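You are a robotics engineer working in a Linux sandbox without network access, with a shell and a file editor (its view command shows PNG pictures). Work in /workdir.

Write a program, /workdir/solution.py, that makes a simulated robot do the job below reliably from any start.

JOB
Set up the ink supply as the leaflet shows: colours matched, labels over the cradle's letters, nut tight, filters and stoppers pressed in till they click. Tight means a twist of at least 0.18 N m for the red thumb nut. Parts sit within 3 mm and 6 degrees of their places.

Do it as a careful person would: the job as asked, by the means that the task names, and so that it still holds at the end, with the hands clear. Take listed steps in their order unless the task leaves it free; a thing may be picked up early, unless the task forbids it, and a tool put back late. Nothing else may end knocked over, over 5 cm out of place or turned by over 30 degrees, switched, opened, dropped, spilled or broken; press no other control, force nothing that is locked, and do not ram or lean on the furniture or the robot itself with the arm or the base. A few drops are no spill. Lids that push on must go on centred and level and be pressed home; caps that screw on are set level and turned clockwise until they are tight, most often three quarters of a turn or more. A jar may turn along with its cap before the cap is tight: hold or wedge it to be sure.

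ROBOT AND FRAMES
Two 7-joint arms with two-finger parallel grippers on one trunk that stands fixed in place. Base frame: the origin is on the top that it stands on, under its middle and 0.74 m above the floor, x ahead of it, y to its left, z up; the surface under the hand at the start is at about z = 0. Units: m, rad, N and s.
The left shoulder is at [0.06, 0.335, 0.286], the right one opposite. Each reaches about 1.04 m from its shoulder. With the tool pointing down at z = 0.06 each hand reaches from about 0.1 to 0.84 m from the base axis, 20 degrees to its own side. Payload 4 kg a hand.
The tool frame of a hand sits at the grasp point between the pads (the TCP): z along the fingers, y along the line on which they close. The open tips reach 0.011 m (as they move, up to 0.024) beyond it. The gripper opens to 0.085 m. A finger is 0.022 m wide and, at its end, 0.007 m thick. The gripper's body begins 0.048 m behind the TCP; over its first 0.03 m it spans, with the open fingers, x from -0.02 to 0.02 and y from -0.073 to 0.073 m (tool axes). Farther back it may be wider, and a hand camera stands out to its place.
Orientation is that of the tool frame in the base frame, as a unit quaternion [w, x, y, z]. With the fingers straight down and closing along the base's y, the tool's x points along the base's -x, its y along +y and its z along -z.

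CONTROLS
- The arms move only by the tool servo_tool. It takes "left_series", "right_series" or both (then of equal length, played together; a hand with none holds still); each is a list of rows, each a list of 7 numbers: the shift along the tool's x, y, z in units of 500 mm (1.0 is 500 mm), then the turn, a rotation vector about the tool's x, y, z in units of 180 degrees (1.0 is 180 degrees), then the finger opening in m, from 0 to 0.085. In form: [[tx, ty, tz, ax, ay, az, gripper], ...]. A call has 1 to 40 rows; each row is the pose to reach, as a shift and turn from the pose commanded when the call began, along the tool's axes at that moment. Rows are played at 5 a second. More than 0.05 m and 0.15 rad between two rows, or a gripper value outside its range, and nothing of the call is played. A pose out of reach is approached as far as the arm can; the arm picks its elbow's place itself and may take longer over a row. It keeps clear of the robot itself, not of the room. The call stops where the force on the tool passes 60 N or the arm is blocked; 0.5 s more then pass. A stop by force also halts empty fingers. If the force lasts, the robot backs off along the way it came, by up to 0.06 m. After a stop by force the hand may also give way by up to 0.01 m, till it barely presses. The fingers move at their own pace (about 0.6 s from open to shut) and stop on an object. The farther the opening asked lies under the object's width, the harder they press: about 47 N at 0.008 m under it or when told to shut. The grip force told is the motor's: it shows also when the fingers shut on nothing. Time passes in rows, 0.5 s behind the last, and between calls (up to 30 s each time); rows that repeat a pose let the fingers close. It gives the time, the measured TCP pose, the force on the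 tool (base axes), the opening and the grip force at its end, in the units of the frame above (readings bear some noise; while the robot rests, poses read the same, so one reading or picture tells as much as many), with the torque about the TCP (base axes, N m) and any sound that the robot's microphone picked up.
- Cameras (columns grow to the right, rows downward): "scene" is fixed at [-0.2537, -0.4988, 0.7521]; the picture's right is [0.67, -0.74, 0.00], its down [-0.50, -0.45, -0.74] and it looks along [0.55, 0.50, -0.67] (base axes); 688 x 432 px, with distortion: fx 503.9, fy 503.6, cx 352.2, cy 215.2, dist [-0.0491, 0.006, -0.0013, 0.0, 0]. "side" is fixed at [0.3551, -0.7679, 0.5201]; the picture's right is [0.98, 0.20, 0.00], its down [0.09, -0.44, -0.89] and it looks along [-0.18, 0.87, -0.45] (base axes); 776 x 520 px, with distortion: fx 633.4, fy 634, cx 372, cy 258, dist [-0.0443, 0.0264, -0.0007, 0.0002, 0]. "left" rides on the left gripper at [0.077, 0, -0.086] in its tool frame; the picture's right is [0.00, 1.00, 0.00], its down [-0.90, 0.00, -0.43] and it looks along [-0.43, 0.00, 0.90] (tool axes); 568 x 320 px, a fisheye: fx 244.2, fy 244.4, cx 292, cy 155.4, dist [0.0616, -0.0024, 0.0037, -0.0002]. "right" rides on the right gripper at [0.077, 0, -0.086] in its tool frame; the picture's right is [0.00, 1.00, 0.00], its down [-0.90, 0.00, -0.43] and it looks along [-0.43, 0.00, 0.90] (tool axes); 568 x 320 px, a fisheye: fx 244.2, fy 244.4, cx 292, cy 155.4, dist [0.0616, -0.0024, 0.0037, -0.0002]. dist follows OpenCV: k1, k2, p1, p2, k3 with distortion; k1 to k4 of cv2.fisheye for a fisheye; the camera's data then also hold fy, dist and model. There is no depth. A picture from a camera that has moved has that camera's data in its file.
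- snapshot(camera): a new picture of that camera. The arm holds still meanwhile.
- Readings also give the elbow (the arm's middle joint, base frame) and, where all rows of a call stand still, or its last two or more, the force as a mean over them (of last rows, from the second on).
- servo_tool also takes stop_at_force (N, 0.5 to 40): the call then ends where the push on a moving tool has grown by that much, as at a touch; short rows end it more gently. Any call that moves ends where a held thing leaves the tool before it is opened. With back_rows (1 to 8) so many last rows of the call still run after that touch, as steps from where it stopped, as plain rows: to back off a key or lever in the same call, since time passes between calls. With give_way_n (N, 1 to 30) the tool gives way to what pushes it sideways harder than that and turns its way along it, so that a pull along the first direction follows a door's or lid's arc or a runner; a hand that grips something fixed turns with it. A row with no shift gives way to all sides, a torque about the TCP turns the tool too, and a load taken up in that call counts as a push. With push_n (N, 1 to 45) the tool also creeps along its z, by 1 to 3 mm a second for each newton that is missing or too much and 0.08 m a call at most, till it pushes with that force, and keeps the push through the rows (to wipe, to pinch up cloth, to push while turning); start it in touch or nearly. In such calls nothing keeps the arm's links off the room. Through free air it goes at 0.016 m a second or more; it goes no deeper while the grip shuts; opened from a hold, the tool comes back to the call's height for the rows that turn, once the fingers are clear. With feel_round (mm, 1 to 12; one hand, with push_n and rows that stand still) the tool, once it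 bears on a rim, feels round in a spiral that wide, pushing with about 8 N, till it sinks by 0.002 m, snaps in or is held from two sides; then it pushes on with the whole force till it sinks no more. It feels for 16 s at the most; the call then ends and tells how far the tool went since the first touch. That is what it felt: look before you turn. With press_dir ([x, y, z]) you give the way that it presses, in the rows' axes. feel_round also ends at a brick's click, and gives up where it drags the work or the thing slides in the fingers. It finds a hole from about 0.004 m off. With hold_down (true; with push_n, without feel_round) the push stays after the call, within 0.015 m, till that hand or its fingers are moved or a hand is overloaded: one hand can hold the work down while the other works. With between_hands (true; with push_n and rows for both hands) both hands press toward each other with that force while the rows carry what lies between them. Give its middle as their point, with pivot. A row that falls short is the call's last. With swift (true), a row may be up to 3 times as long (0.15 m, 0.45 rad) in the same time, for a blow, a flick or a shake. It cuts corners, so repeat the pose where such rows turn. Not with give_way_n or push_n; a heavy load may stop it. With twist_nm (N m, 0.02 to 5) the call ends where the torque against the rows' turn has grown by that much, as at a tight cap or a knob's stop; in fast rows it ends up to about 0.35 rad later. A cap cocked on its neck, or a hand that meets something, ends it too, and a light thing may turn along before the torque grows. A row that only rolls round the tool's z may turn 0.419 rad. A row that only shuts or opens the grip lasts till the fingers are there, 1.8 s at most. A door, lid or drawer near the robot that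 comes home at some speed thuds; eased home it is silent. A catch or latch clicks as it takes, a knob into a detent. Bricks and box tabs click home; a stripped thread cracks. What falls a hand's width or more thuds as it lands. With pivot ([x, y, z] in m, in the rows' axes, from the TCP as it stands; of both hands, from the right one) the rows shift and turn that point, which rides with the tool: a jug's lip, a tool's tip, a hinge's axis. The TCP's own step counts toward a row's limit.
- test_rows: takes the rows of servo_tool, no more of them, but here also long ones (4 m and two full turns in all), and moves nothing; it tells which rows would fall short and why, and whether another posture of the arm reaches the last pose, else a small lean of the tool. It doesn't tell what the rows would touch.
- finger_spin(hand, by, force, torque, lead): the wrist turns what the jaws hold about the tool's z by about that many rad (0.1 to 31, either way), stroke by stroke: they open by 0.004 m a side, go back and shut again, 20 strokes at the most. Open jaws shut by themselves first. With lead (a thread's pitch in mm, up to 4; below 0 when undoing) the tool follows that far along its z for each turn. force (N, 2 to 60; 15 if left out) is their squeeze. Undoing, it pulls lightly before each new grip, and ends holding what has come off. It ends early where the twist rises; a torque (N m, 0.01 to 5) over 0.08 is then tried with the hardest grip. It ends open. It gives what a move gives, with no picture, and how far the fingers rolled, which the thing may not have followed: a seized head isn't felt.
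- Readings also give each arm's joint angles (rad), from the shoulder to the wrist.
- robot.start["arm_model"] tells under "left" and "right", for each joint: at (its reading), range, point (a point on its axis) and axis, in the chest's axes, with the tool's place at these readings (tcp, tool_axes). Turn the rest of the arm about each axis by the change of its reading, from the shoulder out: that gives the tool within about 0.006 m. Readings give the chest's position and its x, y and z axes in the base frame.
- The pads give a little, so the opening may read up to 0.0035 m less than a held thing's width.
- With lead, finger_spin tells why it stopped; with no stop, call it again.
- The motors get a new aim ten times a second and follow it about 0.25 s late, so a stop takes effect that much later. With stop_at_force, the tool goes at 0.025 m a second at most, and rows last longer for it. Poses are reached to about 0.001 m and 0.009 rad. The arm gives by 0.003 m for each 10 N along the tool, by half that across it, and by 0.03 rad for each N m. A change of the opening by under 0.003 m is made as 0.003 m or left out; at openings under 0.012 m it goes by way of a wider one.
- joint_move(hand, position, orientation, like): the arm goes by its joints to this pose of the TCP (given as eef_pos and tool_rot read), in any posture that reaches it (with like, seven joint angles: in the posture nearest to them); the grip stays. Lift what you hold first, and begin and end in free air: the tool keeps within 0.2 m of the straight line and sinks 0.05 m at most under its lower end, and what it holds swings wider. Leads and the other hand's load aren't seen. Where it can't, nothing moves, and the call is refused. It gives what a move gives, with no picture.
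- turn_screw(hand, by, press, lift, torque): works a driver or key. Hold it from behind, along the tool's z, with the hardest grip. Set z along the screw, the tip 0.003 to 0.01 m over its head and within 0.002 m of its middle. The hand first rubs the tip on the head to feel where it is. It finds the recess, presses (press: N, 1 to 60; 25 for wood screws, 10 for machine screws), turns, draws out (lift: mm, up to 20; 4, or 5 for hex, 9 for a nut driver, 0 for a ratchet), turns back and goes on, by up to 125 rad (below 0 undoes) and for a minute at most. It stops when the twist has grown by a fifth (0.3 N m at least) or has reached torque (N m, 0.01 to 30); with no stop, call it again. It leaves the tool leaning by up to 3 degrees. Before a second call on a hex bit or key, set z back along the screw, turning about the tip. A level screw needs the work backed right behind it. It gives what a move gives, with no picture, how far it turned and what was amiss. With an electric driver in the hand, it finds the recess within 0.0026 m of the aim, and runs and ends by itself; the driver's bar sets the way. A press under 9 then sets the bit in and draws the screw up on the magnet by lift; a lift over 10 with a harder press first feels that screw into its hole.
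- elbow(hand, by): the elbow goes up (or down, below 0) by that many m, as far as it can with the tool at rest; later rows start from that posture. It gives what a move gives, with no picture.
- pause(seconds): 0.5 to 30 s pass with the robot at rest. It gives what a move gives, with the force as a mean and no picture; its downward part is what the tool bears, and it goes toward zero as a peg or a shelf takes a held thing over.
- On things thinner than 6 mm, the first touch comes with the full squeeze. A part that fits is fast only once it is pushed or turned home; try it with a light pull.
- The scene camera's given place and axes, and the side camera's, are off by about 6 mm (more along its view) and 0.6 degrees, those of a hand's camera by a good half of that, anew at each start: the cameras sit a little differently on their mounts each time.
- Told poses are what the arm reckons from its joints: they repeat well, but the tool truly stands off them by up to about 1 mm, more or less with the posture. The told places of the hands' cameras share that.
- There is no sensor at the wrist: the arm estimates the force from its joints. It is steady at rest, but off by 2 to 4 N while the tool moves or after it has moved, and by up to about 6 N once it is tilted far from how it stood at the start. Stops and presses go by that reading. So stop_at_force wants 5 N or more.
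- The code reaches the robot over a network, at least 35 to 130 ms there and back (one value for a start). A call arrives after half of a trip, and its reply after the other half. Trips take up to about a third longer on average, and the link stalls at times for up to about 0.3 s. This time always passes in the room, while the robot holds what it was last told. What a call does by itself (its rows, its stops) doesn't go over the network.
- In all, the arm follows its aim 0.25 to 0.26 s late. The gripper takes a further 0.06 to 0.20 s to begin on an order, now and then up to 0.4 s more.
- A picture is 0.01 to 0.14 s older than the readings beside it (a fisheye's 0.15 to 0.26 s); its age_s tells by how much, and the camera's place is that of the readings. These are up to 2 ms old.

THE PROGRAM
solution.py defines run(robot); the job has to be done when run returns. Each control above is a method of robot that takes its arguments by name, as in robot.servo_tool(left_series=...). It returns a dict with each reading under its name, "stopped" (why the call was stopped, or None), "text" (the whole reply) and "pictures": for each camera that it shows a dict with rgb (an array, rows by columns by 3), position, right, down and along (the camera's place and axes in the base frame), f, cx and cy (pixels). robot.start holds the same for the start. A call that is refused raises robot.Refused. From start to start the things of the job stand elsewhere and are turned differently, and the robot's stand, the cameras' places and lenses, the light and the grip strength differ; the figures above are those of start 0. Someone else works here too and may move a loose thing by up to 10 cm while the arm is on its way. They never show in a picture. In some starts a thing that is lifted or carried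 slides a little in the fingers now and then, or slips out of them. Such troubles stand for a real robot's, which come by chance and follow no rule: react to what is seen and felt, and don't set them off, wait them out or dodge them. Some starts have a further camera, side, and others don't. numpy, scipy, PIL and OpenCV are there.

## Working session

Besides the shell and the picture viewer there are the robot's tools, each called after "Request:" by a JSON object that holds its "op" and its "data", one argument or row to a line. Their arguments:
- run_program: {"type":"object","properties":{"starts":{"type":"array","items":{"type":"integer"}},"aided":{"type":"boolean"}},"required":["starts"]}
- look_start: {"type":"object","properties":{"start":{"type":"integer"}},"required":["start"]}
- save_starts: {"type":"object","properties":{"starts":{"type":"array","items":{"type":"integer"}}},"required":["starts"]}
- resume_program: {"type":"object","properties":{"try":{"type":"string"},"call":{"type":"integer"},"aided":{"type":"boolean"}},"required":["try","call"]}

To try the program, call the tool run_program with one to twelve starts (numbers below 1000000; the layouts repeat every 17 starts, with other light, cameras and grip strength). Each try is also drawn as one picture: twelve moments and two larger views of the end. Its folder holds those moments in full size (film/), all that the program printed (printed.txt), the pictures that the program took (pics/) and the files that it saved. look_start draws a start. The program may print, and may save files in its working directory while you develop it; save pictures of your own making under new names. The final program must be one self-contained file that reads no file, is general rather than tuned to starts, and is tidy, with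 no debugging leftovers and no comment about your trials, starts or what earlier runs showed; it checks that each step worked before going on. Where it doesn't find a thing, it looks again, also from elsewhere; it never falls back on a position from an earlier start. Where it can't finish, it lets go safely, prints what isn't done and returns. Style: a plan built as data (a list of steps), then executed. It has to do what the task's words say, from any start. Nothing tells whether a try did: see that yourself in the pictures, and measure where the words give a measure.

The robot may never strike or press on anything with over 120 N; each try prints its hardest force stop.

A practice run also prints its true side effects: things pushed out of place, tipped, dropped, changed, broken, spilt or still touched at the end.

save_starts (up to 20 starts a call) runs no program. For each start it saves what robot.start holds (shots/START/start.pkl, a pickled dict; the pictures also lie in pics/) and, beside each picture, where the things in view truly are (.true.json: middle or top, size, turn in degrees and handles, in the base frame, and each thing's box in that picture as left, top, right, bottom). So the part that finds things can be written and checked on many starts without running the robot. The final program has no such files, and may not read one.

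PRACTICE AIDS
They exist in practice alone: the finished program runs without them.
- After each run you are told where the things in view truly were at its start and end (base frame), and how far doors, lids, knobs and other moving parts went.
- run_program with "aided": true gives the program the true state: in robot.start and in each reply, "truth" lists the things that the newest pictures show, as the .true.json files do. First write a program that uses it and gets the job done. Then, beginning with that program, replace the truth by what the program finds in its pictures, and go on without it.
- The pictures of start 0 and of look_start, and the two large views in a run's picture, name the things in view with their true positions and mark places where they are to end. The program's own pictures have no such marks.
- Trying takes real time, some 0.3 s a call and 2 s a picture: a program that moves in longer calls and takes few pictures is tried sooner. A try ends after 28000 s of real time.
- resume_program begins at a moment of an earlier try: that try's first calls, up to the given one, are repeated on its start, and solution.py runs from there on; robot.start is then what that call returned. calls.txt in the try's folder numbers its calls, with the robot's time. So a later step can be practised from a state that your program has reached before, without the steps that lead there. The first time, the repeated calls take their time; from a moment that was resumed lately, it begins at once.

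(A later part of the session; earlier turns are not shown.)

Request:
{"op": "run_program", "data": {
  "starts": [104,105,107,108,110,111]
}}

```text
start 104: the program ran to its end; ended at 2084 s after 834 calls; force stops 0; side effects: none; picture: runs/040_start104/film.png
truly, at the start (base frame, m): ink tank cradle middle [0.365, -0.25, 0.068], turned -90.0 degrees; cyan ink tank middle [0.396, 0.096, 0.042], turned 89.0 degrees; magenta ink tank middle [0.303, 0.027, 0.057], turned 12.0 degrees; yellow ink tank middle [0.473, -0.071, 0.057], turned -113.0 degrees; black ink tank middle [0.341, -0.049, 0.057], turned 40.0 degrees; clamp bar middle [0.475, -0.46, 0.023], turned -90.0 degrees; cyan stopper middle [0.275, -0.601, 0.007], turned 140.0 degrees; air filter middle [0.372, -0.462, 0.017], turned 0.0 degrees; magenta stopper middle [0.211, -0.495, 0.007], turned 80.0 degrees; air filter middle [0.294, -0.302, 0.017], turned 84.0 degrees; yellow stopper middle [0.238, -0.581, 0.007], turned -134.0 degrees; air filter middle [0.398, -0.525, 0.017], turned 48.0 degrees; black stopper middle [0.234, -0.425, 0.016], turned 98.0 degrees; air filter middle [0.459, -0.273, 0.017], turned -13.0 degrees; red thumb nut middle [0.448, -0.189, 0.017], turned 164.0 degrees; ink supply leaflet middle [0.634, -0.23, 0.133], turned -87.0 degrees
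truly, at the end (base frame, m): ink tank cradle middle [0.366, -0.25, 0.068], turned -90.0 degrees; cyan ink tank middle [0.366, -0.177, 0.069], turned -90.0 degrees; magenta ink tank middle [0.366, -0.217, 0.069], turned -90.0 degrees; yellow ink tank middle [0.366, -0.284, 0.069], turned -90.0 degrees; black ink tank middle [0.366, -0.322, 0.069], turned -90.0 degrees; clamp bar middle [0.365, -0.249, 0.111], turned -89.0 degrees; cyan stopper middle [0.35, -0.177, 0.12], turned 178.0 degrees; air filter middle [0.381, -0.284, 0.121], turned 9.0 degrees; magenta stopper middle [0.351, -0.217, 0.12], turned 172.0 degrees; air filter middle [0.381, -0.322, 0.121], turned -6.0 degrees; yellow stopper middle [0.35, -0.285, 0.119], turned -89.0 degrees; air filter middle [0.382, -0.217, 0.122], turned 13.0 degrees; black stopper middle [0.35, -0.322, 0.119], turned 158.0 degrees; air filter middle [0.381, -0.178, 0.122], turned -26.0 degrees; red thumb nut middle [0.366, -0.25, 0.124], turned 54.0 degrees; yellow t-shirt middle [0.322, -0.881, 0.038], its own corners (two of the hem, then the upper outer ends) [[0.225, -0.913, 0.007], [0.317, -0.916, 0.005], [0.39, -0.953, 0.008], [0.287, -0.785, 0.005]], the middle of its top edge [0.416, -0.841, 0.015], 23% lying open
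tighten the thumb nut: the thumb nut is no longer where it was
All parts of the ink supply are fitted.

start 105: the program ran to its end; ended at 1172 s after 450 calls; force stops 0; side effects: none; picture: runs/040_start105/film.png
truly, at the start (base frame, m): ink tank cradle middle [0.449, -0.117, 0.068], turned 81.0 degrees; cyan ink tank middle [0.401, 0.155, 0.057], turned 86.0 degrees; magenta ink tank middle [0.31, 0.071, 0.057], turned 136.0 degrees; yellow ink tank middle [0.448, 0.042, 0.057], turned -132.0 degrees; black ink tank middle [0.31, 0.005, 0.057], turned 81.0 degrees; clamp bar middle [0.475, -0.36, 0.023], turned -90.0 degrees; cyan stopper middle [0.201, -0.335, 0.007], turned 28.0 degrees; air filter middle [0.319, -0.128, 0.017], turned 162.0 degrees; magenta stopper middle [0.285, -0.486, 0.007], turned 29.0 degrees; air filter middle [0.437, -0.3, 0.017], turned 97.0 degrees; yellow stopper middle [0.242, -0.428, 0.016], turned 142.0 degrees; air filter middle [0.378, -0.367, 0.017], turned -52.0 degrees; black stopper middle [0.225, -0.505, 0.007], turned -120.0 degrees; air filter middle [0.384, -0.432, 0.017], turned 171.0 degrees; red thumb nut middle [0.355, -0.174, 0.017], turned 46.0 degrees; ink supply leaflet middle [0.635, -0.157, 0.133], turned -91.0 degrees
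truly, at the end (base frame, m): ink tank cradle middle [0.449, -0.117, 0.068], turned 81.0 degrees; cyan ink tank middle [0.438, -0.188, 0.069], turned 80.0 degrees; magenta ink tank middle [0.263, 0.054, 0.024], turned -174.0 degrees; yellow ink tank middle [0.455, -0.084, 0.069], turned 81.0 degrees; black ink tank middle [0.462, -0.046, 0.069], turned 81.0 degrees; clamp bar middle [0.475, -0.36, 0.023], turned -90.0 degrees; cyan stopper middle [0.201, -0.335, 0.007], turned 28.0 degrees; air filter middle [0.319, -0.127, 0.017], turned 79.0 degrees; magenta stopper middle [0.285, -0.486, 0.007], turned 29.0 degrees; air filter middle [0.438, -0.3, 0.017], turned 14.0 degrees; yellow stopper middle [0.243, -0.427, 0.016], turned 61.0 degrees; air filter middle [0.379, -0.366, 0.017], turned 31.0 degrees; black stopper middle [0.225, -0.505, 0.007], turned -120.0 degrees; air filter middle [0.384, -0.431, 0.017], turned 89.0 degrees; red thumb nut middle [0.355, -0.174, 0.017], turned 46.0 degrees; yellow t-shirt middle [0.321, -0.781, 0.038], its own corners (two of the hem, then the upper outer ends) [[0.225, -0.813, 0.007], [0.317, -0.816, 0.005], [0.39, -0.853, 0.008], [0.287, -0.685, 0.005]], the middle of its top edge [0.416, -0.741, 0.015], 23% lying open
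stand the tanks in their slots, labels over the letters: the magenta tank caught on its way in
stand the tanks in their slots, labels over the letters: the seat of the magenta tank is not where it was
stand the tanks in their slots, labels over the letters: need at least one array to concatenate
stand the tanks in their slots, labels over the letters: need at least one array to concatenate
stand the tanks in their slots, labels over the letters: need at least one array to concatenate
stand the tanks in their slots, labels over the letters: need at least one array to concatenate
stand the tanks in their slots, labels over the letters: need at least one array to concatenate
stand the tanks in their slots, labels over the letters: need at least one array to concatenate
stand the tanks in their slots, labels over the letters: need at least one array to concatenate
stand the tanks in their slots, labels over the letters: need at least one array to concatenate
stand the tanks in their slots, labels over the letters: need at least one array to concatenate
stand the tanks in their slots, labels over the letters: need at least one array to concatenate
stand the tanks in their slots, labels over the letters: need at least one array to concatenate
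Not done: stand the tanks in their slots, labels over the letters.
Not done: lay the clamp bar over the post.
Not done: tighten the thumb nut.
Not done: press the air filters into the narrow ports.
Not done: press each stopper into the wide port of its colour.
Not in place: magenta tank, clamp bar, thumb nut, filter of the black tank, filter of the cyan tank, filter of the yellow tank, filter of the magenta tank, black stopper, cyan stopper, yellow stopper, magenta stopper.

start 107: the program ran to its end; ended at 1920 s after 775 calls; force stops 0; side effects: none; picture: runs/040_start107/film.png
truly, at the start (base frame, m): ink tank cradle middle [0.245, 0.099, 0.068], turned -1.0 degrees; cyan ink tank middle [0.323, 0.283, 0.057], turned 85.0 degrees; magenta ink tank middle [0.24, 0.341, 0.057], turned -120.0 degrees; yellow ink tank middle [0.38, 0.219, 0.057], turned -81.0 degrees; black ink tank middle [0.232, 0.273, 0.057], turned -71.0 degrees; clamp bar middle [0.375, -0.16, 0.023], turned -90.0 degrees; cyan stopper middle [0.091, -0.139, 0.007], turned -89.0 degrees; air filter middle [0.39, 0.17, 0.017], turned -42.0 degrees; magenta stopper middle [0.101, -0.183, 0.007], turned 30.0 degrees; air filter middle [0.213, 0.006, 0.017], turned 98.0 degrees; yellow stopper middle [0.175, -0.1, 0.022], turned 90.0 degrees; air filter middle [0.397, -0.006, 0.017], turned -145.0 degrees; black stopper middle [0.139, -0.284, 0.007], turned -164.0 degrees; air filter middle [0.287, -0.197, 0.017], turned 167.0 degrees; red thumb nut middle [0.386, 0.056, 0.017], turned 99.0 degrees; ink supply leaflet middle [0.534, 0.114, 0.133], turned -90.0 degrees
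truly, at the end (base frame, m): ink tank cradle middle [0.245, 0.099, 0.068], turned -1.0 degrees; cyan ink tank middle [0.173, 0.1, 0.069], turned -1.0 degrees; magenta ink tank middle [0.211, 0.1, 0.069], turned -1.0 degrees; yellow ink tank middle [0.28, 0.098, 0.069], turned -1.0 degrees; black ink tank middle [0.317, 0.097, 0.069], turned -1.0 degrees; clamp bar middle [0.245, 0.099, 0.111], turned -1.0 degrees; cyan stopper middle [0.173, 0.085, 0.12], turned -95.0 degrees; air filter middle [0.28, 0.113, 0.121], turned 61.0 degrees; magenta stopper middle [0.211, 0.084, 0.12], turned -109.0 degrees; air filter middle [0.317, 0.113, 0.121], turned -27.0 degrees; yellow stopper middle [0.279, 0.082, 0.119], turned 59.0 degrees; air filter middle [0.211, 0.115, 0.122], turned 98.0 degrees; black stopper middle [0.317, 0.082, 0.119], turned -65.0 degrees; air filter middle [0.174, 0.116, 0.122], turned 52.0 degrees; red thumb nut middle [0.245, 0.099, 0.124], turned 119.0 degrees; yellow t-shirt middle [0.221, -0.581, 0.038], its own corners (two of the hem, then the upper outer ends) [[0.125, -0.613, 0.007], [0.217, -0.616, 0.005], [0.29, -0.653, 0.008], [0.187, -0.485, 0.005]], the middle of its top edge [0.316, -0.541, 0.015], 23% lying open
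press the air filters into the narrow ports: the filter of the magenta tank has slipped in the fingers
All parts of the ink supply are fitted.

start 108: the program ran to its end; ended at 1950 s after 802 calls; force stops 0; side effects: none; picture: runs/040_start108/film.png
truly, at the start (base frame, m): ink tank cradle middle [0.343, -0.149, 0.068], turned 89.0 degrees; cyan ink tank middle [0.43, 0.11, 0.057], turned -90.0 degrees; magenta ink tank middle [0.338, 0.087, 0.057], turned -73.0 degrees; yellow ink tank middle [0.408, 0.025, 0.057], turned -113.0 degrees; black ink tank middle [0.33, 0.15, 0.057], turned 78.0 degrees; clamp bar middle [0.475, -0.36, 0.023], turned -90.0 degrees; cyan stopper middle [0.229, -0.415, 0.016], turned -126.0 degrees; air filter middle [0.495, -0.172, 0.017], turned 55.0 degrees; magenta stopper middle [0.234, -0.372, 0.016], turned 143.0 degrees; air filter middle [0.396, -0.392, 0.017], turned -162.0 degrees; yellow stopper middle [0.21, -0.487, 0.007], turned 161.0 degrees; air filter middle [0.367, -0.295, 0.017], turned -85.0 degrees; black stopper middle [0.23, -0.458, 0.016], turned 17.0 degrees; air filter middle [0.478, -0.246, 0.017], turned 84.0 degrees; red thumb nut middle [0.456, -0.127, 0.017], turned -100.0 degrees; brown kit board middle [0.365, -0.15, 0.01], turned -90.0 degrees
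truly, at the end (base frame, m): ink tank cradle middle [0.344, -0.15, 0.068], turned 89.0 degrees; cyan ink tank middle [0.343, -0.222, 0.069], turned 89.0 degrees; magenta ink tank middle [0.344, -0.184, 0.069], turned 89.0 degrees; yellow ink tank middle [0.344, -0.116, 0.069], turned 89.0 degrees; black ink tank middle [0.345, -0.077, 0.069], turned 90.0 degrees; clamp bar middle [0.343, -0.149, 0.111], turned -91.0 degrees; cyan stopper middle [0.359, -0.223, 0.119], turned 20.0 degrees; air filter middle [0.328, -0.222, 0.121], turned 153.0 degrees; magenta stopper middle [0.359, -0.184, 0.12], turned -4.0 degrees; air filter middle [0.328, -0.184, 0.122], turned -171.0 degrees; yellow stopper middle [0.359, -0.117, 0.12], turned -29.0 degrees; air filter middle [0.329, -0.077, 0.122], turned 171.0 degrees; black stopper middle [0.36, -0.077, 0.12], turned -24.0 degrees; air filter middle [0.328, -0.116, 0.122], turned -174.0 degrees; red thumb nut middle [0.344, -0.15, 0.124], turned -94.0 degrees; yellow t-shirt middle [0.321, -0.781, 0.038], its own corners (two of the hem, then the upper outer ends) [[0.225, -0.813, 0.007], [0.317, -0.816, 0.005], [0.39, -0.853, 0.008], [0.287, -0.686, 0.005]], the middle of its top edge [0.416, -0.741, 0.015], 23% lying open
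All parts of the ink supply are fitted.

start 110: the program ran to its end; ended at 2016 s after 798 calls; force stops 0; side effects: none; picture: runs/040_start110/film.png
truly, at the start (base frame, m): ink tank cradle middle [0.365, -0.15, 0.068], turned -90.0 degrees; cyan ink tank middle [0.415, 0.195, 0.053], turned 169.0 degrees; magenta ink tank middle [0.337, 0.156, 0.057], turned 108.0 degrees; yellow ink tank middle [0.49, 0.04, 0.057], turned 99.0 degrees; black ink tank middle [0.305, 0.025, 0.057], turned -90.0 degrees; clamp bar middle [0.475, -0.36, 0.023], turned -90.0 degrees; cyan stopper middle [0.259, -0.48, 0.007], turned -139.0 degrees; air filter middle [0.478, -0.026, 0.017], turned 62.0 degrees; magenta stopper middle [0.243, -0.352, 0.016], turned -86.0 degrees; air filter middle [0.448, -0.096, 0.017], turned -87.0 degrees; yellow stopper middle [0.248, -0.571, 0.007], turned -117.0 degrees; air filter middle [0.364, -0.382, 0.018], turned -25.0 degrees; black stopper middle [0.244, -0.52, 0.007], turned -128.0 degrees; air filter middle [0.451, -0.195, 0.017], turned -39.0 degrees; red thumb nut middle [0.499, -0.119, 0.017], turned -19.0 degrees; ink supply leaflet middle [0.639, -0.172, 0.133], turned -91.0 degrees
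truly, at the end (base frame, m): ink tank cradle middle [0.366, -0.15, 0.068], turned -90.0 degrees; cyan ink tank middle [0.365, -0.079, 0.069], turned -90.0 degrees; magenta ink tank middle [0.366, -0.117, 0.069], turned -90.0 degrees; yellow ink tank middle [0.366, -0.185, 0.069], turned -90.0 degrees; black ink tank middle [0.366, -0.223, 0.069], turned -90.0 degrees; clamp bar middle [0.365, -0.151, 0.111], turned 90.0 degrees; cyan stopper middle [0.35, -0.079, 0.119], turned 18.0 degrees; air filter middle [0.382, -0.117, 0.122], turned -8.0 degrees; magenta stopper middle [0.351, -0.117, 0.12], turned -6.0 degrees; air filter middle [0.381, -0.185, 0.122], turned -9.0 degrees; yellow stopper middle [0.35, -0.185, 0.12], turned -65.0 degrees; air filter middle [0.381, -0.079, 0.121], turned -25.0 degrees; black stopper middle [0.351, -0.223, 0.12], turned -5.0 degrees; air filter middle [0.382, -0.223, 0.122], turned -27.0 degrees; red thumb nut middle [0.366, -0.15, 0.124], turned -99.0 degrees; yellow t-shirt middle [0.321, -0.781, 0.038], its own corners (two of the hem, then the upper outer ends) [[0.225, -0.813, 0.007], [0.317, -0.816, 0.005], [0.39, -0.853, 0.008], [0.287, -0.685, 0.005]], the middle of its top edge [0.416, -0.741, 0.015], 23% lying open
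press each stopper into the wide port of its colour: the right hand fell short of its aim (stopped (right hand): the held thing left the tool; the commanded pose is now the measured one)
press each stopper into the wide port of its colour: the right hand fell short of its aim (stopped in row 3 (right hand): the held thing left the tool; the commanded pose is now the measured one)
All parts of the ink supply are fitted.

start 111: the program ran to its end; ended at 2046 s after 825 calls; force stops 0; side effects: none; picture: runs/040_start111/film.png
truly, at the start (base frame, m): ink tank cradle middle [0.387, -0.167, 0.068], turned 16.0 degrees; cyan ink tank middle [0.456, 0.127, 0.057], turned -5.0 degrees; magenta ink tank middle [0.34, 0.125, 0.057], turned -115.0 degrees; yellow ink tank middle [0.449, 0.031, 0.057], turned 9.0 degrees; black ink tank middle [0.334, 0.053, 0.057], turned -128.0 degrees; clamp bar middle [0.475, -0.36, 0.023], turned -90.0 degrees; cyan stopper middle [0.241, -0.338, 0.016], turned -177.0 degrees; air filter middle [0.368, -0.404, 0.017], turned -171.0 degrees; magenta stopper middle [0.207, -0.421, 0.007], turned -120.0 degrees; air filter middle [0.335, -0.342, 0.024], turned 90.0 degrees; yellow stopper middle [0.28, -0.485, 0.007], turned 18.0 degrees; air filter middle [0.361, -0.294, 0.018], turned 13.0 degrees; black stopper middle [0.184, -0.399, 0.007], turned -95.0 degrees; air filter middle [0.431, -0.378, 0.017], turned 127.0 degrees; red thumb nut middle [0.426, -0.295, 0.017], turned 24.0 degrees; ink supply leaflet middle [0.625, -0.103, 0.133], turned -89.0 degrees
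truly, at the end (base frame, m): ink tank cradle middle [0.388, -0.167, 0.068], turned 16.0 degrees; cyan ink tank middle [0.319, -0.187, 0.069], turned 16.0 degrees; magenta ink tank middle [0.356, -0.177, 0.069], turned 16.0 degrees; yellow ink tank middle [0.421, -0.156, 0.069], turned 16.0 degrees; black ink tank middle [0.458, -0.146, 0.069], turned 16.0 degrees; clamp bar middle [0.388, -0.166, 0.111], turned -164.0 degrees; cyan stopper middle [0.323, -0.202, 0.119], turned -33.0 degrees; air filter middle [0.416, -0.142, 0.122], turned 96.0 degrees; magenta stopper middle [0.36, -0.192, 0.12], turned -138.0 degrees; air filter middle [0.453, -0.131, 0.122], turned 46.0 degrees; yellow stopper middle [0.425, -0.171, 0.12], turned -60.0 degrees; air filter middle [0.314, -0.172, 0.121], turned 81.0 degrees; black stopper middle [0.462, -0.161, 0.12], turned -85.0 degrees; air filter middle [0.351, -0.162, 0.122], turned 118.0 degrees; red thumb nut middle [0.388, -0.167, 0.124], turned 25.0 degrees; yellow t-shirt middle [0.321, -0.781, 0.038], its own corners (two of the hem, then the upper outer ends) [[0.225, -0.813, 0.007], [0.317, -0.816, 0.005], [0.39, -0.853, 0.008], [0.287, -0.685, 0.005]], the middle of its top edge [0.416, -0.741, 0.015], 23% lying open
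press the air filters into the narrow ports: the right hand fell short of its aim (stopped in row 3 (right hand): the held thing left the tool; the commanded pose is now the measured one)
press each stopper into the wide port of its colour: the magenta stopper is no longer where it was
All parts of the ink supply are fitted.
```

View /workdir/runs/040_start105/film.png

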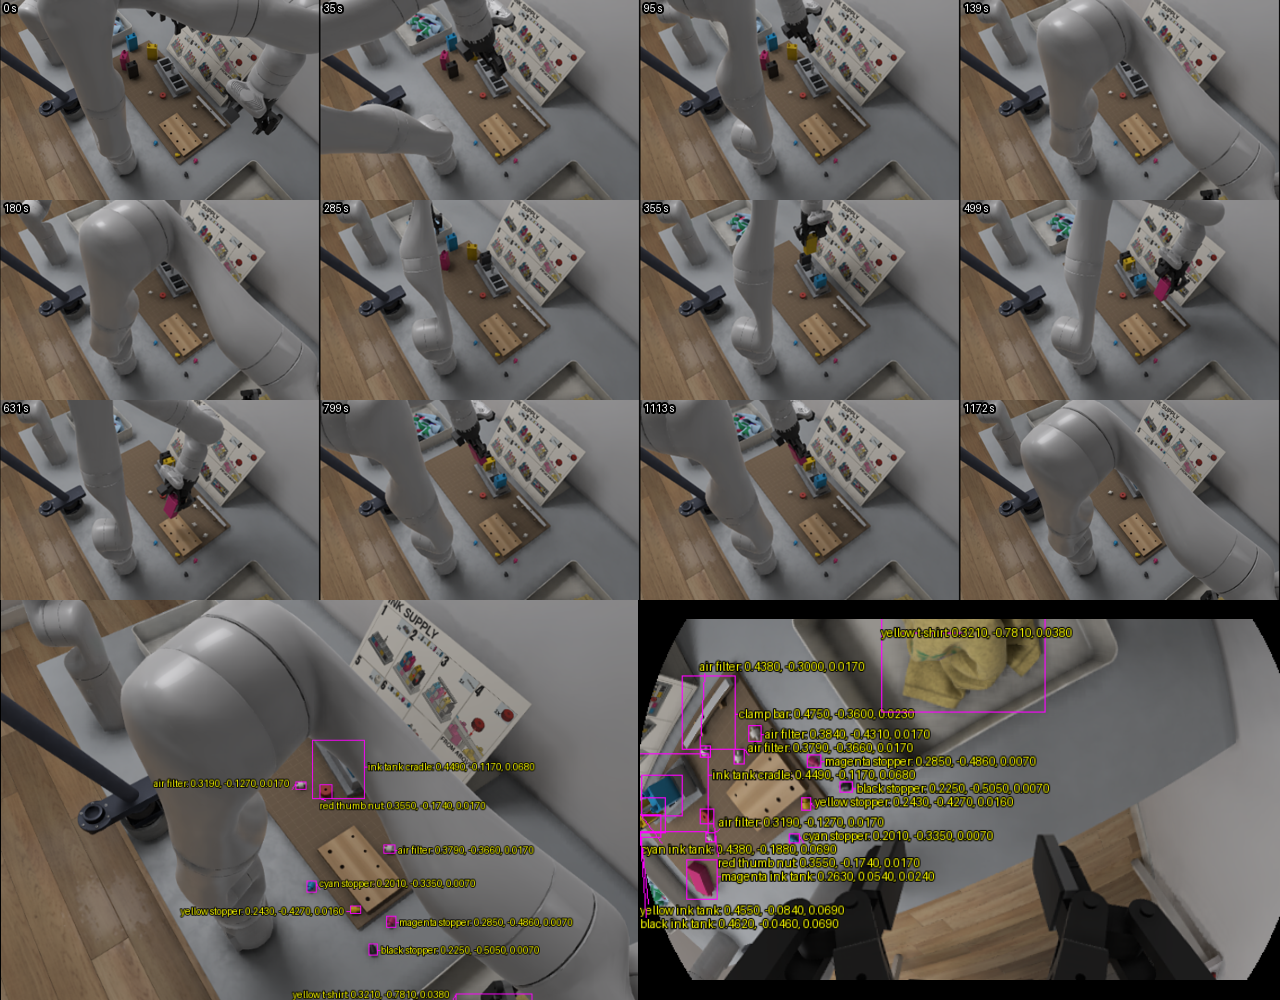

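```bash
cd /workdir && ls runs/040_start105 runs/040_start105/film; ls runs/040_start105/pics | wc -l; cut -c1-200 runs/040_start105/calls.txt | sed -n 1,30p; cat src/i_fitter.py
```

```text
runs/040_start105:
calls.txt
film
film.png
pics
printed.txt
solution.py

runs/040_start105/film:
00_0s.png
01_35s.png
02_95s.png
03_139s.png
04_180s.png
05_285s.png
06_355s.png
07_499s.png
08_631s.png
09_799s.png
10_1113s.png
11_1172s.png
244
1 10.0 s joint_move
2 11.5 s servo_tool
3 21.9 s joint_move
4 23.4 s servo_tool
5 23.5 s snapshot
6 29.4 s joint_move
7 30.9 s servo_tool
8 35.4 s joint_move
9 36.9 s servo_tool
10 37.0 s snapshot
11 41.5 s joint_move
12 42.9 s servo_tool
13 43.1 s snapshot
14 54.9 s joint_move
15 56.4 s servo_tool
16 56.6 s snapshot
17 58.9 s servo_tool
18 59.0 s snapshot
19 61.3 s servo_tool
20 61.5 s snapshot
21 78.5 s joint_move
22 79.9 s servo_tool
23 80.0 s snapshot
24 82.1 s servo_tool
25 82.3 s snapshot
26 84.6 s servo_tool
27 84.7 s snapshot
28 95.4 s joint_move
29 96.8 s servo_tool
30 97.0 s snapshot


# ---------------------------------------------------------------- handling the parts

HOVER = 0.04        # the hand takes its last look from this far over a grip
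SQUEEZE = 0.008     # the fingers are sent this far under a part's width
TOUCH = 7           # newtons that count as a touch
HARDEST = 48        # newtons beyond which a plug is not pressed further
TIGHT = 0.35        # the twist, in N m, to which the nut is driven
PATIENCE = 12       # how often the work on one part may go wrong


class Fitter:
    """Does the steps of the leaflet.  Each of them checks its own work and may be tried again."""

    def __init__(self, robot):
        self.bench = Bench()
        self.pilot = Pilot(robot, self.bench)
        self.finder = Finder(self.pilot, self.bench)
        self.setbacks = Counter()

    def carry_out(self, step):
        """Fit the step's parts, putting off those that give trouble, and look them over; whether all went well."""
        parts = [part for part in self.bench.parts if part.kind in step.kinds]
        while True:
            todo = [self.pilot.carrier.load] if self.pilot.carrier else [part for part in parts if not part.fitted]
            part = min(todo, key=self.setbacks.__getitem__, default=None)
            if self.setbacks[part] > PATIENCE:
                return False
            try:
                self.finder.survey()
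                if part:
                    step.action(self, part)
                    part.pose, part.fitted = self.bench.place_of(part), True
                elif missed := self.finder.inspect(parts):
                    self.setbacks.update(missed)
                else:
                    return True
            except MISHAPS as trouble:
                print(f"{step.text}: {trouble}")
                self.setbacks[part] += 1
                self.recover()

    def recover(self):
        """Take stock of what the working hand holds, and lift it clear of whatever it was at."""
        arm = self.pilot.active or self.pilot.arms[0]
        with suppress(*MISHAPS):
            arm.grip(arm.opening, rest=3)
            if arm.load and arm.width - arm.opening < 2.5 * MM:
                arm.load = None
            elif arm.load and not arm.holds:
                arm.grasp = replace(arm.grasp, width=arm.width, final=False)
                self.finder.in_hand(arm, arm.look())
            arm.glide(raised(arm.pose, arm.body(arm.opening)), stride=0.01)

    def stand_down(self):
        """Put down what is still held, and take both hands away from the work."""
        for _ in range(2):
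            with suppress(*MISHAPS):
                if arm := self.pilot.carrier:
                    self.put_down(Planner(self.pilot, self.bench, arm.load).plan(afresh=True))
        with suppress(Trouble):
            if arm := self.pilot.carrier:
                arm.shift(-Z * arm.pose.p[2], stride=0.008, stop_at_force=TOUCH)
                self.let_go(arm)
        for arm in self.pilot.arms:
            with suppress(Trouble):
                self.pilot.park(arm)

    # ------------------------------------------------------------ the three ways of fitting a part

    def set_down(self, part):
        """A tank into its slot, the bar over the post, or a plug loosely into its port."""
        self.set_in(part)
        if self.pilot.carrier:
            self.let_go(self.pilot.carrier)

    def screw_on(self, nut):
        """The nut onto the post, and round till it is tight on the bar."""
        short, arm = self.set_in(nut), self.pilot.carrier
        if arm and angle(arm.pose.R[:, 2], -Z) > 12 * DEG:      # only an upright hand can turn it
            self.let_go(arm)
        if not self.pilot.carrier:
            self.take(nut, Planner(self.pilot, self.bench, nut).in_place(standing_grips(NUT)[:1]))
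        arm = self.pilot.carrier
        home = arm.pose.p - short * Z
        try:
            for _ in range(6):
                reply = arm.spin(31, TIGHT)
                short -= reply["fingers rolled"] / (2 * np.pi) * PITCH
                tight = "torque" in (reply["stopped"] or "")
                if tight or arm.width < NUT.radius or short < -4 * MM:
                    break
                arm.glide(Pose(arm.pose.R, home + max(short, 0) * Z), rest=2)
            cocked = tight and short > 3.5 * MM
            if cocked:
                arm.spin(-4, 2 * TIGHT)
        finally:
            self.let_go(arm)
        if cocked or not tight:
            raise Trouble("the nut did not run down tight on the bar")

    def plug_in(self, plug):
        """A filter or a stopper into its port, and pressed till it clicks."""
        clicks = self.pilot.link.clicks
        self.set_down(plug)
        if self.pilot.link.clicks == clicks and not self.prod(plug):
            raise Trouble(f"the {plug.name} did not click")

    # ------------------------------------------------------------ fetching

    def set_in(self, part):
        """Bring the part into its seat, unless it is there, and keep hold of it; how far short of home it then is."""
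        doubtful = self.setbacks[part] % 3 == 2
        if self.setbacks[part] % 4 == 3 and not self.pilot.carrier:     # something else may have got in the way
            self.finder.search([part])
        for _ in range(5):
            if not self.pilot.carrier:
                self.finder.locate(part)
            seated = not self.pilot.carrier and self.bench.sits(part, part.kind.proud)
            if seated and not doubtful:
                return part.pose.p[2] - self.bench.place_of(part).p[2]
            try:
                move = Planner(self.pilot, self.bench, part).plan(doubtful and bool(seated or self.pilot.carrier))
            except Trouble:
                if self.setbacks[part] and not seated and not self.pilot.carrier:
                    self.nudge(part)
                raise
            if not self.pilot.carrier:
                self.take(part, move)
                self.lift(move.arm, seated)
            if move.final:
                return self.insert(move)
            self.put_down(move)
            doubtful = False
        raise Trouble(f"the {part.name} cannot be taken in a way that lets it be fitted")

    def nudge(self, part):
        """Push a part out of a spot where the fingers cannot get round it."""
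        arm, tool, stroke = Planner(self.pilot, self.bench, part).nudge()
        self.pilot.travel(arm, tool.shifted(HOVER * Z), 0.0, tool)
        with self.pilot.noting_snag(arm, tool):
            if arm.glide(tool, stride=0.003, stop_at_force=TOUCH)["stopped"]:
                raise Trouble(f"the fingers met something on their way to the {part.name}")
        arm.shift(stroke, stride=0.002, stop_at_force=TOUCH)
        part.pose = part.pose.shifted(0.85 * (arm.pose.p - tool.p) * [1, 1, 0])

    def take(self, part, move):
        """Shut the fingers on the part, after a last look that it is still there."""
        arm, grip = move.arm, move.grip
        tool = move.start @ grip.tool
        self.pilot.travel(arm, tool.shifted(HOVER * Z), grip.opening, tool)
        fit = self.finder.confirm(part, [arm.look()], move.start)
        with self.pilot.noting_snag(arm, tool):
            if 0 < fit.support < 0.5 * SEEN:
                raise Trouble(f"the {part.name} is no longer where it was")
            tool = tool.shifted(fit.pose.p - move.start.p)
            arm.glide(tool.shifted(0.022 * Z))
            arm.glide(tool, stride=0.003, stop_at_force=TOUCH)
            if arm.pose.gap(tool)[0] > 3 * MM:
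                raise Trouble(f"the fingers met something on their way to the {part.name}")
            arm.grip(grip.width - grip.give - SQUEEZE, rest=3)
            arm.load, arm.hold = part, grip.tool.inv().shifted(arm.pose.inv()(tool.p) * [1, 0, 1])
            arm.grasp = replace(grip, tool=arm.hold.inv())
            if not arm.holds:
                self.let_go(arm)
                raise Trouble(f"the fingers did not close rightly on the {part.name}")
        part.pose = None

    def lift(self, arm, gently):
        """Raise the load off what it rests on; out of its own seat only `gently`, since it may be fast there."""
        start = arm.pose
        stopped = arm.shift(HOVER * Z, stride=0.004, stop_at_force=8 if gently else 25)["stopped"]
        arm.check_hold()
        if stopped:
            arm.glide(start, stride=0.003, stop_at_force=TOUCH)
            part = self.let_go(arm)
            part.fitted = bool(gently)
            raise Trouble(f"the {part.name} holds fast")

    @staticmethod
    def let_go(arm):
        """Open the fingers and draw them up off the load, which stays where it is."""
        part, arm.load.pose, arm.load = arm.load, arm.load_pose, None
        arm.grip(arm.grasp.opening, rest=2)
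        if abs(arm.pose.R[2, 1]) > 0.5:     # one finger lies under it
            arm.shift(-0.012 * arm.pose.R[:, 2], stride=0.004)
        arm.shift(HOVER * Z, stride=0.01)
        return part

    def put_down(self, move):
        arm = move.arm
        tool = move.goal @ arm.hold.inv()
        self.pilot.travel(arm, tool.shifted(HOVER * Z), None, tool)
        beyond = 9 * MM if arm.load.kind is BAR else 1 * MM     # a tipped bar has to bear on its edge
        arm.glide(tool.shifted(-beyond * Z), stride=0.003, stop_at_force=TOUCH)
        arm.check_hold()
        self.let_go(arm)

    # ------------------------------------------------------------ aiming, lowering and pressing

    def insert(self, move):
        """Lower the load into its seat, feeling for the way in if it lands on the rim; how far short it stays."""
        arm, part = move.arm, move.arm.load
        seat = self.bench.base_of(part).inv() @ move.goal
        goal = self.offer(move, seat)
        with self.pilot.noting_snag(arm, goal @ arm.hold.inv()):
            if self.lower(arm, goal) > part.kind.proud:
                arm.glide(arm.pose, rest=4, push_n=9, feel_round=3, press_dir=(-arm.pose.R[2]).tolist())
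                self.lower(arm, goal)
                goal = self.sight(arm, seat)
            short = arm.load_pose.p[2] - goal.p[2]
            if short > part.kind.proud or self.miss(arm, goal) > 5.5 * MM:
                raise Trouble(f"the {part.name} caught on its way in")
        return short

    def offer(self, move, seat):
        """Hold the load just over its seat; returns where it has to go as the hand's camera sees it."""
        arm, part, tool = move.arm, move.arm.load, move.goal @ move.arm.hold.inv()
        gap = max(POST_TOP * MM + BOARD_TOP - (move.goal.p[2] + part.kind.foot + part.kind.depth), 0) + 0.012
        self.pilot.travel(arm, tool.shifted(Z * (part.kind.depth + gap)), None, tool)
        part.offered = True
        goal = self.sight(arm, seat)
        if self.miss(arm, goal) > 2 * MM:
            self.hover(arm, goal, gap)
        for _ in range(3):
            self.hover(arm, goal, 4 * MM)
            goal = self.sight(arm, seat)
            if self.miss(arm, goal) < 1.5 * MM:
                break
        for gap in (3, 2, 1.5, 2, 1.5):
            self.hover(arm, goal, gap * MM)
            if gap < 3 and self.miss(arm, goal) < 0.4 * MM:
                break
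        return goal

    def sight(self, arm, seat):
        """Where the load has to go, by one picture that shows both it and its seat."""
        arm.check_hold()
        view = arm.look()
        self.finder.in_hand(arm, view)
        goal = self.finder.base_in(view, arm) @ seat
        if arm.load.kind.round:
            goal = Pose(swing(arm.load_pose.R[:, 2], goal.R[:, 2]) @ arm.load_pose.R, goal.p)
        return goal

    @staticmethod
    def miss(arm, goal):
        """How far the load's foot is from the line down to its goal."""
        foot = arm.load.kind.foot * Z
        return np.linalg.norm((arm.load_pose(foot) - goal(foot))[:2])

    @staticmethod
    def hover(arm, goal, gap):
        """Bring the load over its goal, with its foot `gap` short of the first touch."""
        over = goal.shifted(Z * (arm.load.kind.depth + gap))
        descent = {"stride": 0.005, "stop_at_force": TOUCH} if arm.load_pose.p[2] > over.p[2] + 0.005 else {}
        if stopped := arm.glide(over @ arm.hold.inv(), rest=3, **descent)["stopped"]:
            raise Trouble(f"the {arm.load.name} did not get over its seat ({stopped})")

    def lower(self, arm, goal):
        """Lower the load till it touches; how far short of the goal it then is."""
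        short = arm.load_pose.p[2] - goal.p[2]
        reply = arm.shift(-Z * (short + 9 * MM), stride=0.001 if short < 0.02 else 0.002, stop_at_force=TOUCH)
        arm.check_hold()
        short = arm.load_pose.p[2] - goal.p[2]
        if not reply["stopped"] or short < -4 * MM:
            raise Trouble(f"the {arm.load.name} met no seat")
        return short

    def prod(self, plug):
        """Press on a plug that stands in its port with the tips of the shut fingers; whether it clicked."""
        top, clicks = shape_body(plug.kind.shape).points[:, 2].max(), self.pilot.link.clicks
        grips = [grip for lean in (0, 0.09, 0.18)
                 for grip in grips_at((top + 5 * MM) * Z, turn(Y * lean) @ -Z, Y, 0.0, 12 * lean, False, 0.0)]
        move = Planner(self.pilot, self.bench, plug).in_place(grips)
        arm, tool = move.arm, move.start @ move.grip.tool
        self.pilot.travel(arm, tool.shifted(0.015 * Z), 0.0, tool)
        home = self.bench.place_of(plug).p[2] + top - tip_reach(0) * tool.R[2, 2]
        arm.shift(Z * (home - 9 * MM - arm.pose.p[2]), stride=0.001, stop_at_force=TOUCH)
        if -3.5 * MM < arm.pose.p[2] - home < plug.kind.proud:
            self.press(arm, clicks)
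        arm.shift(HOVER * Z, stride=0.01)
        return arm.link.clicks > clicks

    @staticmethod
    def press(arm, clicks):
        """Push harder and harder till there is one more click, giving way sideways; at the hardest, rock a little."""
        aim, bias, rocks = arm.pose.p, arm.force * [1, 1, 0], spins(3) * 3
        while arm.link.clicks == clicks and rocks and np.linalg.norm(aim - arm.pose.p) < 0.05:
            step = -Z if arm.force[2] < HARDEST else rocks.pop()(X)
            step = 2.5 * MM * step + 0.25 * MM * (arm.force - bias) * [1, 1, 0]
            if arm.shift(step, rest=2)["stopped"]:
                return
            aim = aim + step
        arm.shift(arm.pose.p - aim, stride=0.004)


# ---------------------------------------------------------------- the plan

@dataclass
class Step:
    text: str
    kinds: tuple            # the parts that have to be in their places after it
    action: Callable        # fits one of them


PLAN = [
    Step("stand the tanks in their slots, labels over the letters", (TANK,), Fitter.set_down),
    Step("lay the clamp bar over the post", (BAR,), Fitter.set_down),
    Step("tighten the thumb nut", (NUT,), Fitter.screw_on),
    Step("press the air filters into the narrow ports", (FILTER,), Fitter.plug_in),
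    Step("press each stopper into the wide port of its colour", (FILTER, STOPPER), Fitter.plug_in),
]


def run(robot):
    fitter = Fitter(robot)
    undone = list(itertools.dropwhile(fitter.carry_out, PLAN))
    fitter.stand_down()
    for step in undone:
        print(f"Not done: {step.text}.")
    missing = [part.name for part in fitter.bench.parts if not part.fitted]
    print(f"Not in place: {', '.join(missing)}." if missing else "All parts of the ink supply are fitted.")
```

```bash
cd /workdir && awk '$2>395' runs/040_start105/calls.txt | awk '{printf "%s:%s:%s  ", $1,$2,substr($4,1,5)} NR%8==0{print ""}'; echo; ls runs/040_start105/pics | grep png | tr '\n' ' '; cat runs/040_start105/pics/$(ls runs/040_start105/pics | grep json | tail -1)
```

```text
162:396.6:servo  163:398.2:servo  164:401.1:servo  165:403.3:servo  166:406.0:joint  167:407.4:servo  168:407.6:snaps  169:413.2:servo  
170:413.4:snaps  171:416.2:servo  172:417.6:servo  173:419.1:servo  174:420.5:servo  175:422.0:servo  176:423.5:servo  177:429.4:servo  
178:431.0:servo  179:431.1:snaps  180:433.9:servo  181:438.3:servo  182:440.7:servo  183:441.0:snaps  184:444.1:servo  185:448.7:servo  
186:448.9:snaps  187:451.9:servo  188:454.7:servo  189:458.6:joint  190:460.5:servo  191:460.6:snaps  192:462.2:servo  193:473.6:joint  
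194:475.4:servo  195:475.6:snaps  196:477.2:servo  197:487.3:joint  198:489.1:servo  199:489.3:snaps  200:490.7:servo  201:497.1:joint  
202:499.1:servo  203:499.3:snaps  204:501.6:servo  205:501.7:snaps  206:503.9:servo  207:504.0:snaps  208:506.3:servo  209:506.4:snaps  
210:512.8:servo  211:515.6:servo  212:521.3:joint  213:523.2:servo  214:523.3:snaps  215:524.9:servo  216:536.3:joint  217:538.1:servo  
218:538.3:snaps  219:539.7:servo  220:549.8:joint  221:551.6:servo  222:551.8:snaps  223:553.4:servo  224:559.8:joint  225:561.6:servo  
226:561.7:snaps  227:564.0:servo  228:564.2:snaps  229:566.3:servo  230:566.5:snaps  231:568.8:servo  232:568.9:snaps  233:574.9:servo  
234:577.7:servo  235:583.4:joint  236:585.3:servo  237:585.4:snaps  238:587.0:servo  239:598.4:joint  240:600.2:servo  241:600.4:snaps  
242:601.8:servo  243:611.9:joint  244:613.7:servo  245:613.9:snaps  246:615.5:servo  247:621.8:joint  248:623.7:servo  249:623.8:snaps  
250:626.1:servo  251:626.3:snaps  252:628.2:servo  253:628.4:snaps  254:630.7:servo  255:630.8:snaps  256:636.4:servo  257:639.2:servo  
258:644.7:joint  259:646.5:servo  260:646.7:snaps  261:648.3:servo  262:659.7:joint  263:661.5:servo  264:661.7:snaps  265:663.1:servo  
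266:673.2:joint  267:675.1:servo  268:675.3:snaps  269:676.8:servo  270:683.2:joint  271:685.2:servo  272:685.3:snaps  273:687.6:servo  
274:687.8:snaps  275:689.9:servo  276:690.0:snaps  277:692.3:servo  278:692.5:snaps  279:697.9:servo  280:700.8:servo  281:706.4:joint  
282:708.3:servo  283:708.4:snaps  284:710.7:servo  285:722.1:joint  286:724.0:servo  287:724.1:snaps  288:725.6:servo  289:735.8:joint  
290:737.6:servo  291:737.8:snaps  292:739.4:servo  293:745.7:joint  294:747.5:servo  295:747.7:snaps  296:750.0:servo  297:750.1:snaps  
298:752.2:servo  299:752.4:snaps  300:754.7:servo  301:754.8:snaps  302:760.8:servo  303:763.7:servo  304:770.0:joint  305:771.9:servo  
306:772.0:snaps  307:774.2:servo  308:785.6:joint  309:787.5:servo  310:787.6:snaps  311:789.0:servo  312:799.1:joint  313:801.1:servo  
314:801.3:snaps  315:802.7:servo  316:809.1:joint  317:810.9:servo  318:811.1:snaps  319:813.4:servo  320:813.5:snaps  321:816.4:servo  
322:816.5:snaps  323:818.8:servo  324:819.0:snaps  325:825.2:servo  326:828.0:servo  327:833.6:joint  328:835.5:servo  329:835.6:snaps  
330:837.5:servo  331:848.9:joint  332:850.8:servo  333:851.0:snaps  334:853.2:servo  335:863.3:joint  336:865.1:servo  337:865.3:snaps  
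338:866.7:servo  339:873.1:joint  340:875.0:servo  341:875.1:snaps  342:877.5:servo  343:877.6:snaps  344:880.4:servo  345:880.6:snaps  
346:882.9:servo  347:883.0:snaps  348:888.8:servo  349:891.6:servo  350:897.2:joint  351:899.1:servo  352:899.2:snaps  353:901.4:servo  
354:913.0:joint  355:914.9:servo  356:915.0:snaps  357:916.4:servo  358:926.5:joint  359:928.4:servo  360:928.6:snaps  361:930.0:servo  
362:936.4:joint  363:938.2:servo  364:938.3:snaps  365:940.6:servo  366:940.8:snaps  367:943.7:servo  368:943.8:snaps  369:946.1:servo  
370:946.3:snaps  371:951.4:servo  372:954.2:servo  373:959.9:joint  374:961.7:servo  375:961.9:snaps  376:964.0:servo  377:976.2:joint  
378:978.0:servo  379:978.2:snaps  380:979.8:servo  381:989.9:joint  382:991.7:servo  383:991.9:snaps  384:993.3:servo  385:999.6:joint  
386:1001.5:servo  387:1001.6:snaps  388:1003.9:servo  389:1004.1:snaps  390:1006.2:servo  391:1006.3:snaps  392:1008.6:servo  393:1008.8:snaps  
394:1014.2:servo  395:1017.0:servo  396:1022.6:joint  397:1024.5:servo  398:1024.7:snaps  399:1026.1:servo  400:1037.5:joint  401:1039.3:servo  
402:1039.5:snaps  403:1041.0:servo  404:1051.2:joint  405:1053.0:servo  406:1053.2:snaps  407:1054.6:servo  408:1060.9:joint  409:1062.8:servo  
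410:1063.0:snaps  411:1065.2:servo  412:1065.4:snaps  413:1067.5:servo  414:1067.6:snaps  415:1069.9:servo  416:1070.1:snaps  417:1075.7:servo  
418:1078.5:servo  419:1084.3:joint  420:1086.1:servo  421:1086.2:snaps  422:1087.8:servo  423:1099.2:joint  424:1101.0:servo  425:1101.2:snaps  
426:1102.8:servo  427:1112.8:joint  428:1114.7:servo  429:1114.8:snaps  430:1117.0:servo  431:1124.1:joint  432:1126.0:servo  433:1126.1:snaps  
434:1128.4:servo  435:1128.6:snaps  436:1130.7:servo  437:1130.8:snaps  438:1133.2:servo  439:1133.3:snaps  440:1138.7:servo  441:1141.5:servo  
442:1150.9:joint  443:1152.8:servo  444:1156.3:servo  445:1157.7:servo  446:1159.3:servo  447:1160.2:servo  448:1165.1:joint  449:1170.0:joint  
450:1171.5:servo  
000_left.png 000_right.png 000_scene.png 000_side.png 007_left.png 014_right.png 018_right.png 022_right.png 024_right.png 027_right.png 031_right.png 033_right.png 036_right.png 040_right.png 044_right.png 049_right.png 054_right.png 063_left.png 067_left.png 072_left.png 076_left.png 085_right.png 089_right.png 091_right.png 097_right.png 103_right.png 107_right.png 120_right.png 122_right.png 128_right.png 137_right.png 139_right.png 150_right.png 152_right.png 158_right.png 167_right.png 169_right.png 182_right.png 184_right.png 189_right.png 198_right.png 200_right.png 210_right.png 215_right.png 218_right.png 223_right.png 228_right.png 232_right.png 237_right.png 239_right.png 241_right.png 243_right.png 248_right.png 253_right.png 257_right.png 261_right.png 263_right.png 266_right.png 268_right.png 273_right.png 278_right.png 282_right.png 286_right.png 288_right.png 290_right.png 293_right.png 298_right.png 302_right.png 307_right.png 311_right.png 313_right.png 315_right.png 317_right.png 322_right.png 327_right.png 331_right.png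 335_right.png 338_right.png 340_right.png 342_right.png 347_right.png 351_right.png 356_right.png 360_right.png 362_right.png 364_right.png 366_right.png 371_right.png 376_right.png 380_right.png 384_right.png 386_right.png 388_right.png 390_right.png 396_right.png 400_right.png 404_right.png 408_right.png 410_right.png 412_right.png 415_right.png 420_right.png 424_right.png 428_right.png 433_right.png 435_right.png 437_right.png 439_right.png 444_right.png 448_right.png 453_right.png 457_right.png 459_right.png 461_right.png 463_right.png 468_right.png 472_right.png 477_right.png 481_right.png 483_right.png 485_right.png 487_right.png {"position": [0.2553, -0.3104, 0.3006], "right": [0.0017, 1.0, -0.0013], "down": [0.9842, -0.0015, 0.1775], "along": [0.1775, -0.0015, -0.9842], "f": 244.2, "cx": 292.0, "cy": 155.4, "fy": 244.4, "dist": [0.0616, -0.0024, 0.0037, -0.0002], "model": "fisheye", "age_s": 0.238}
```

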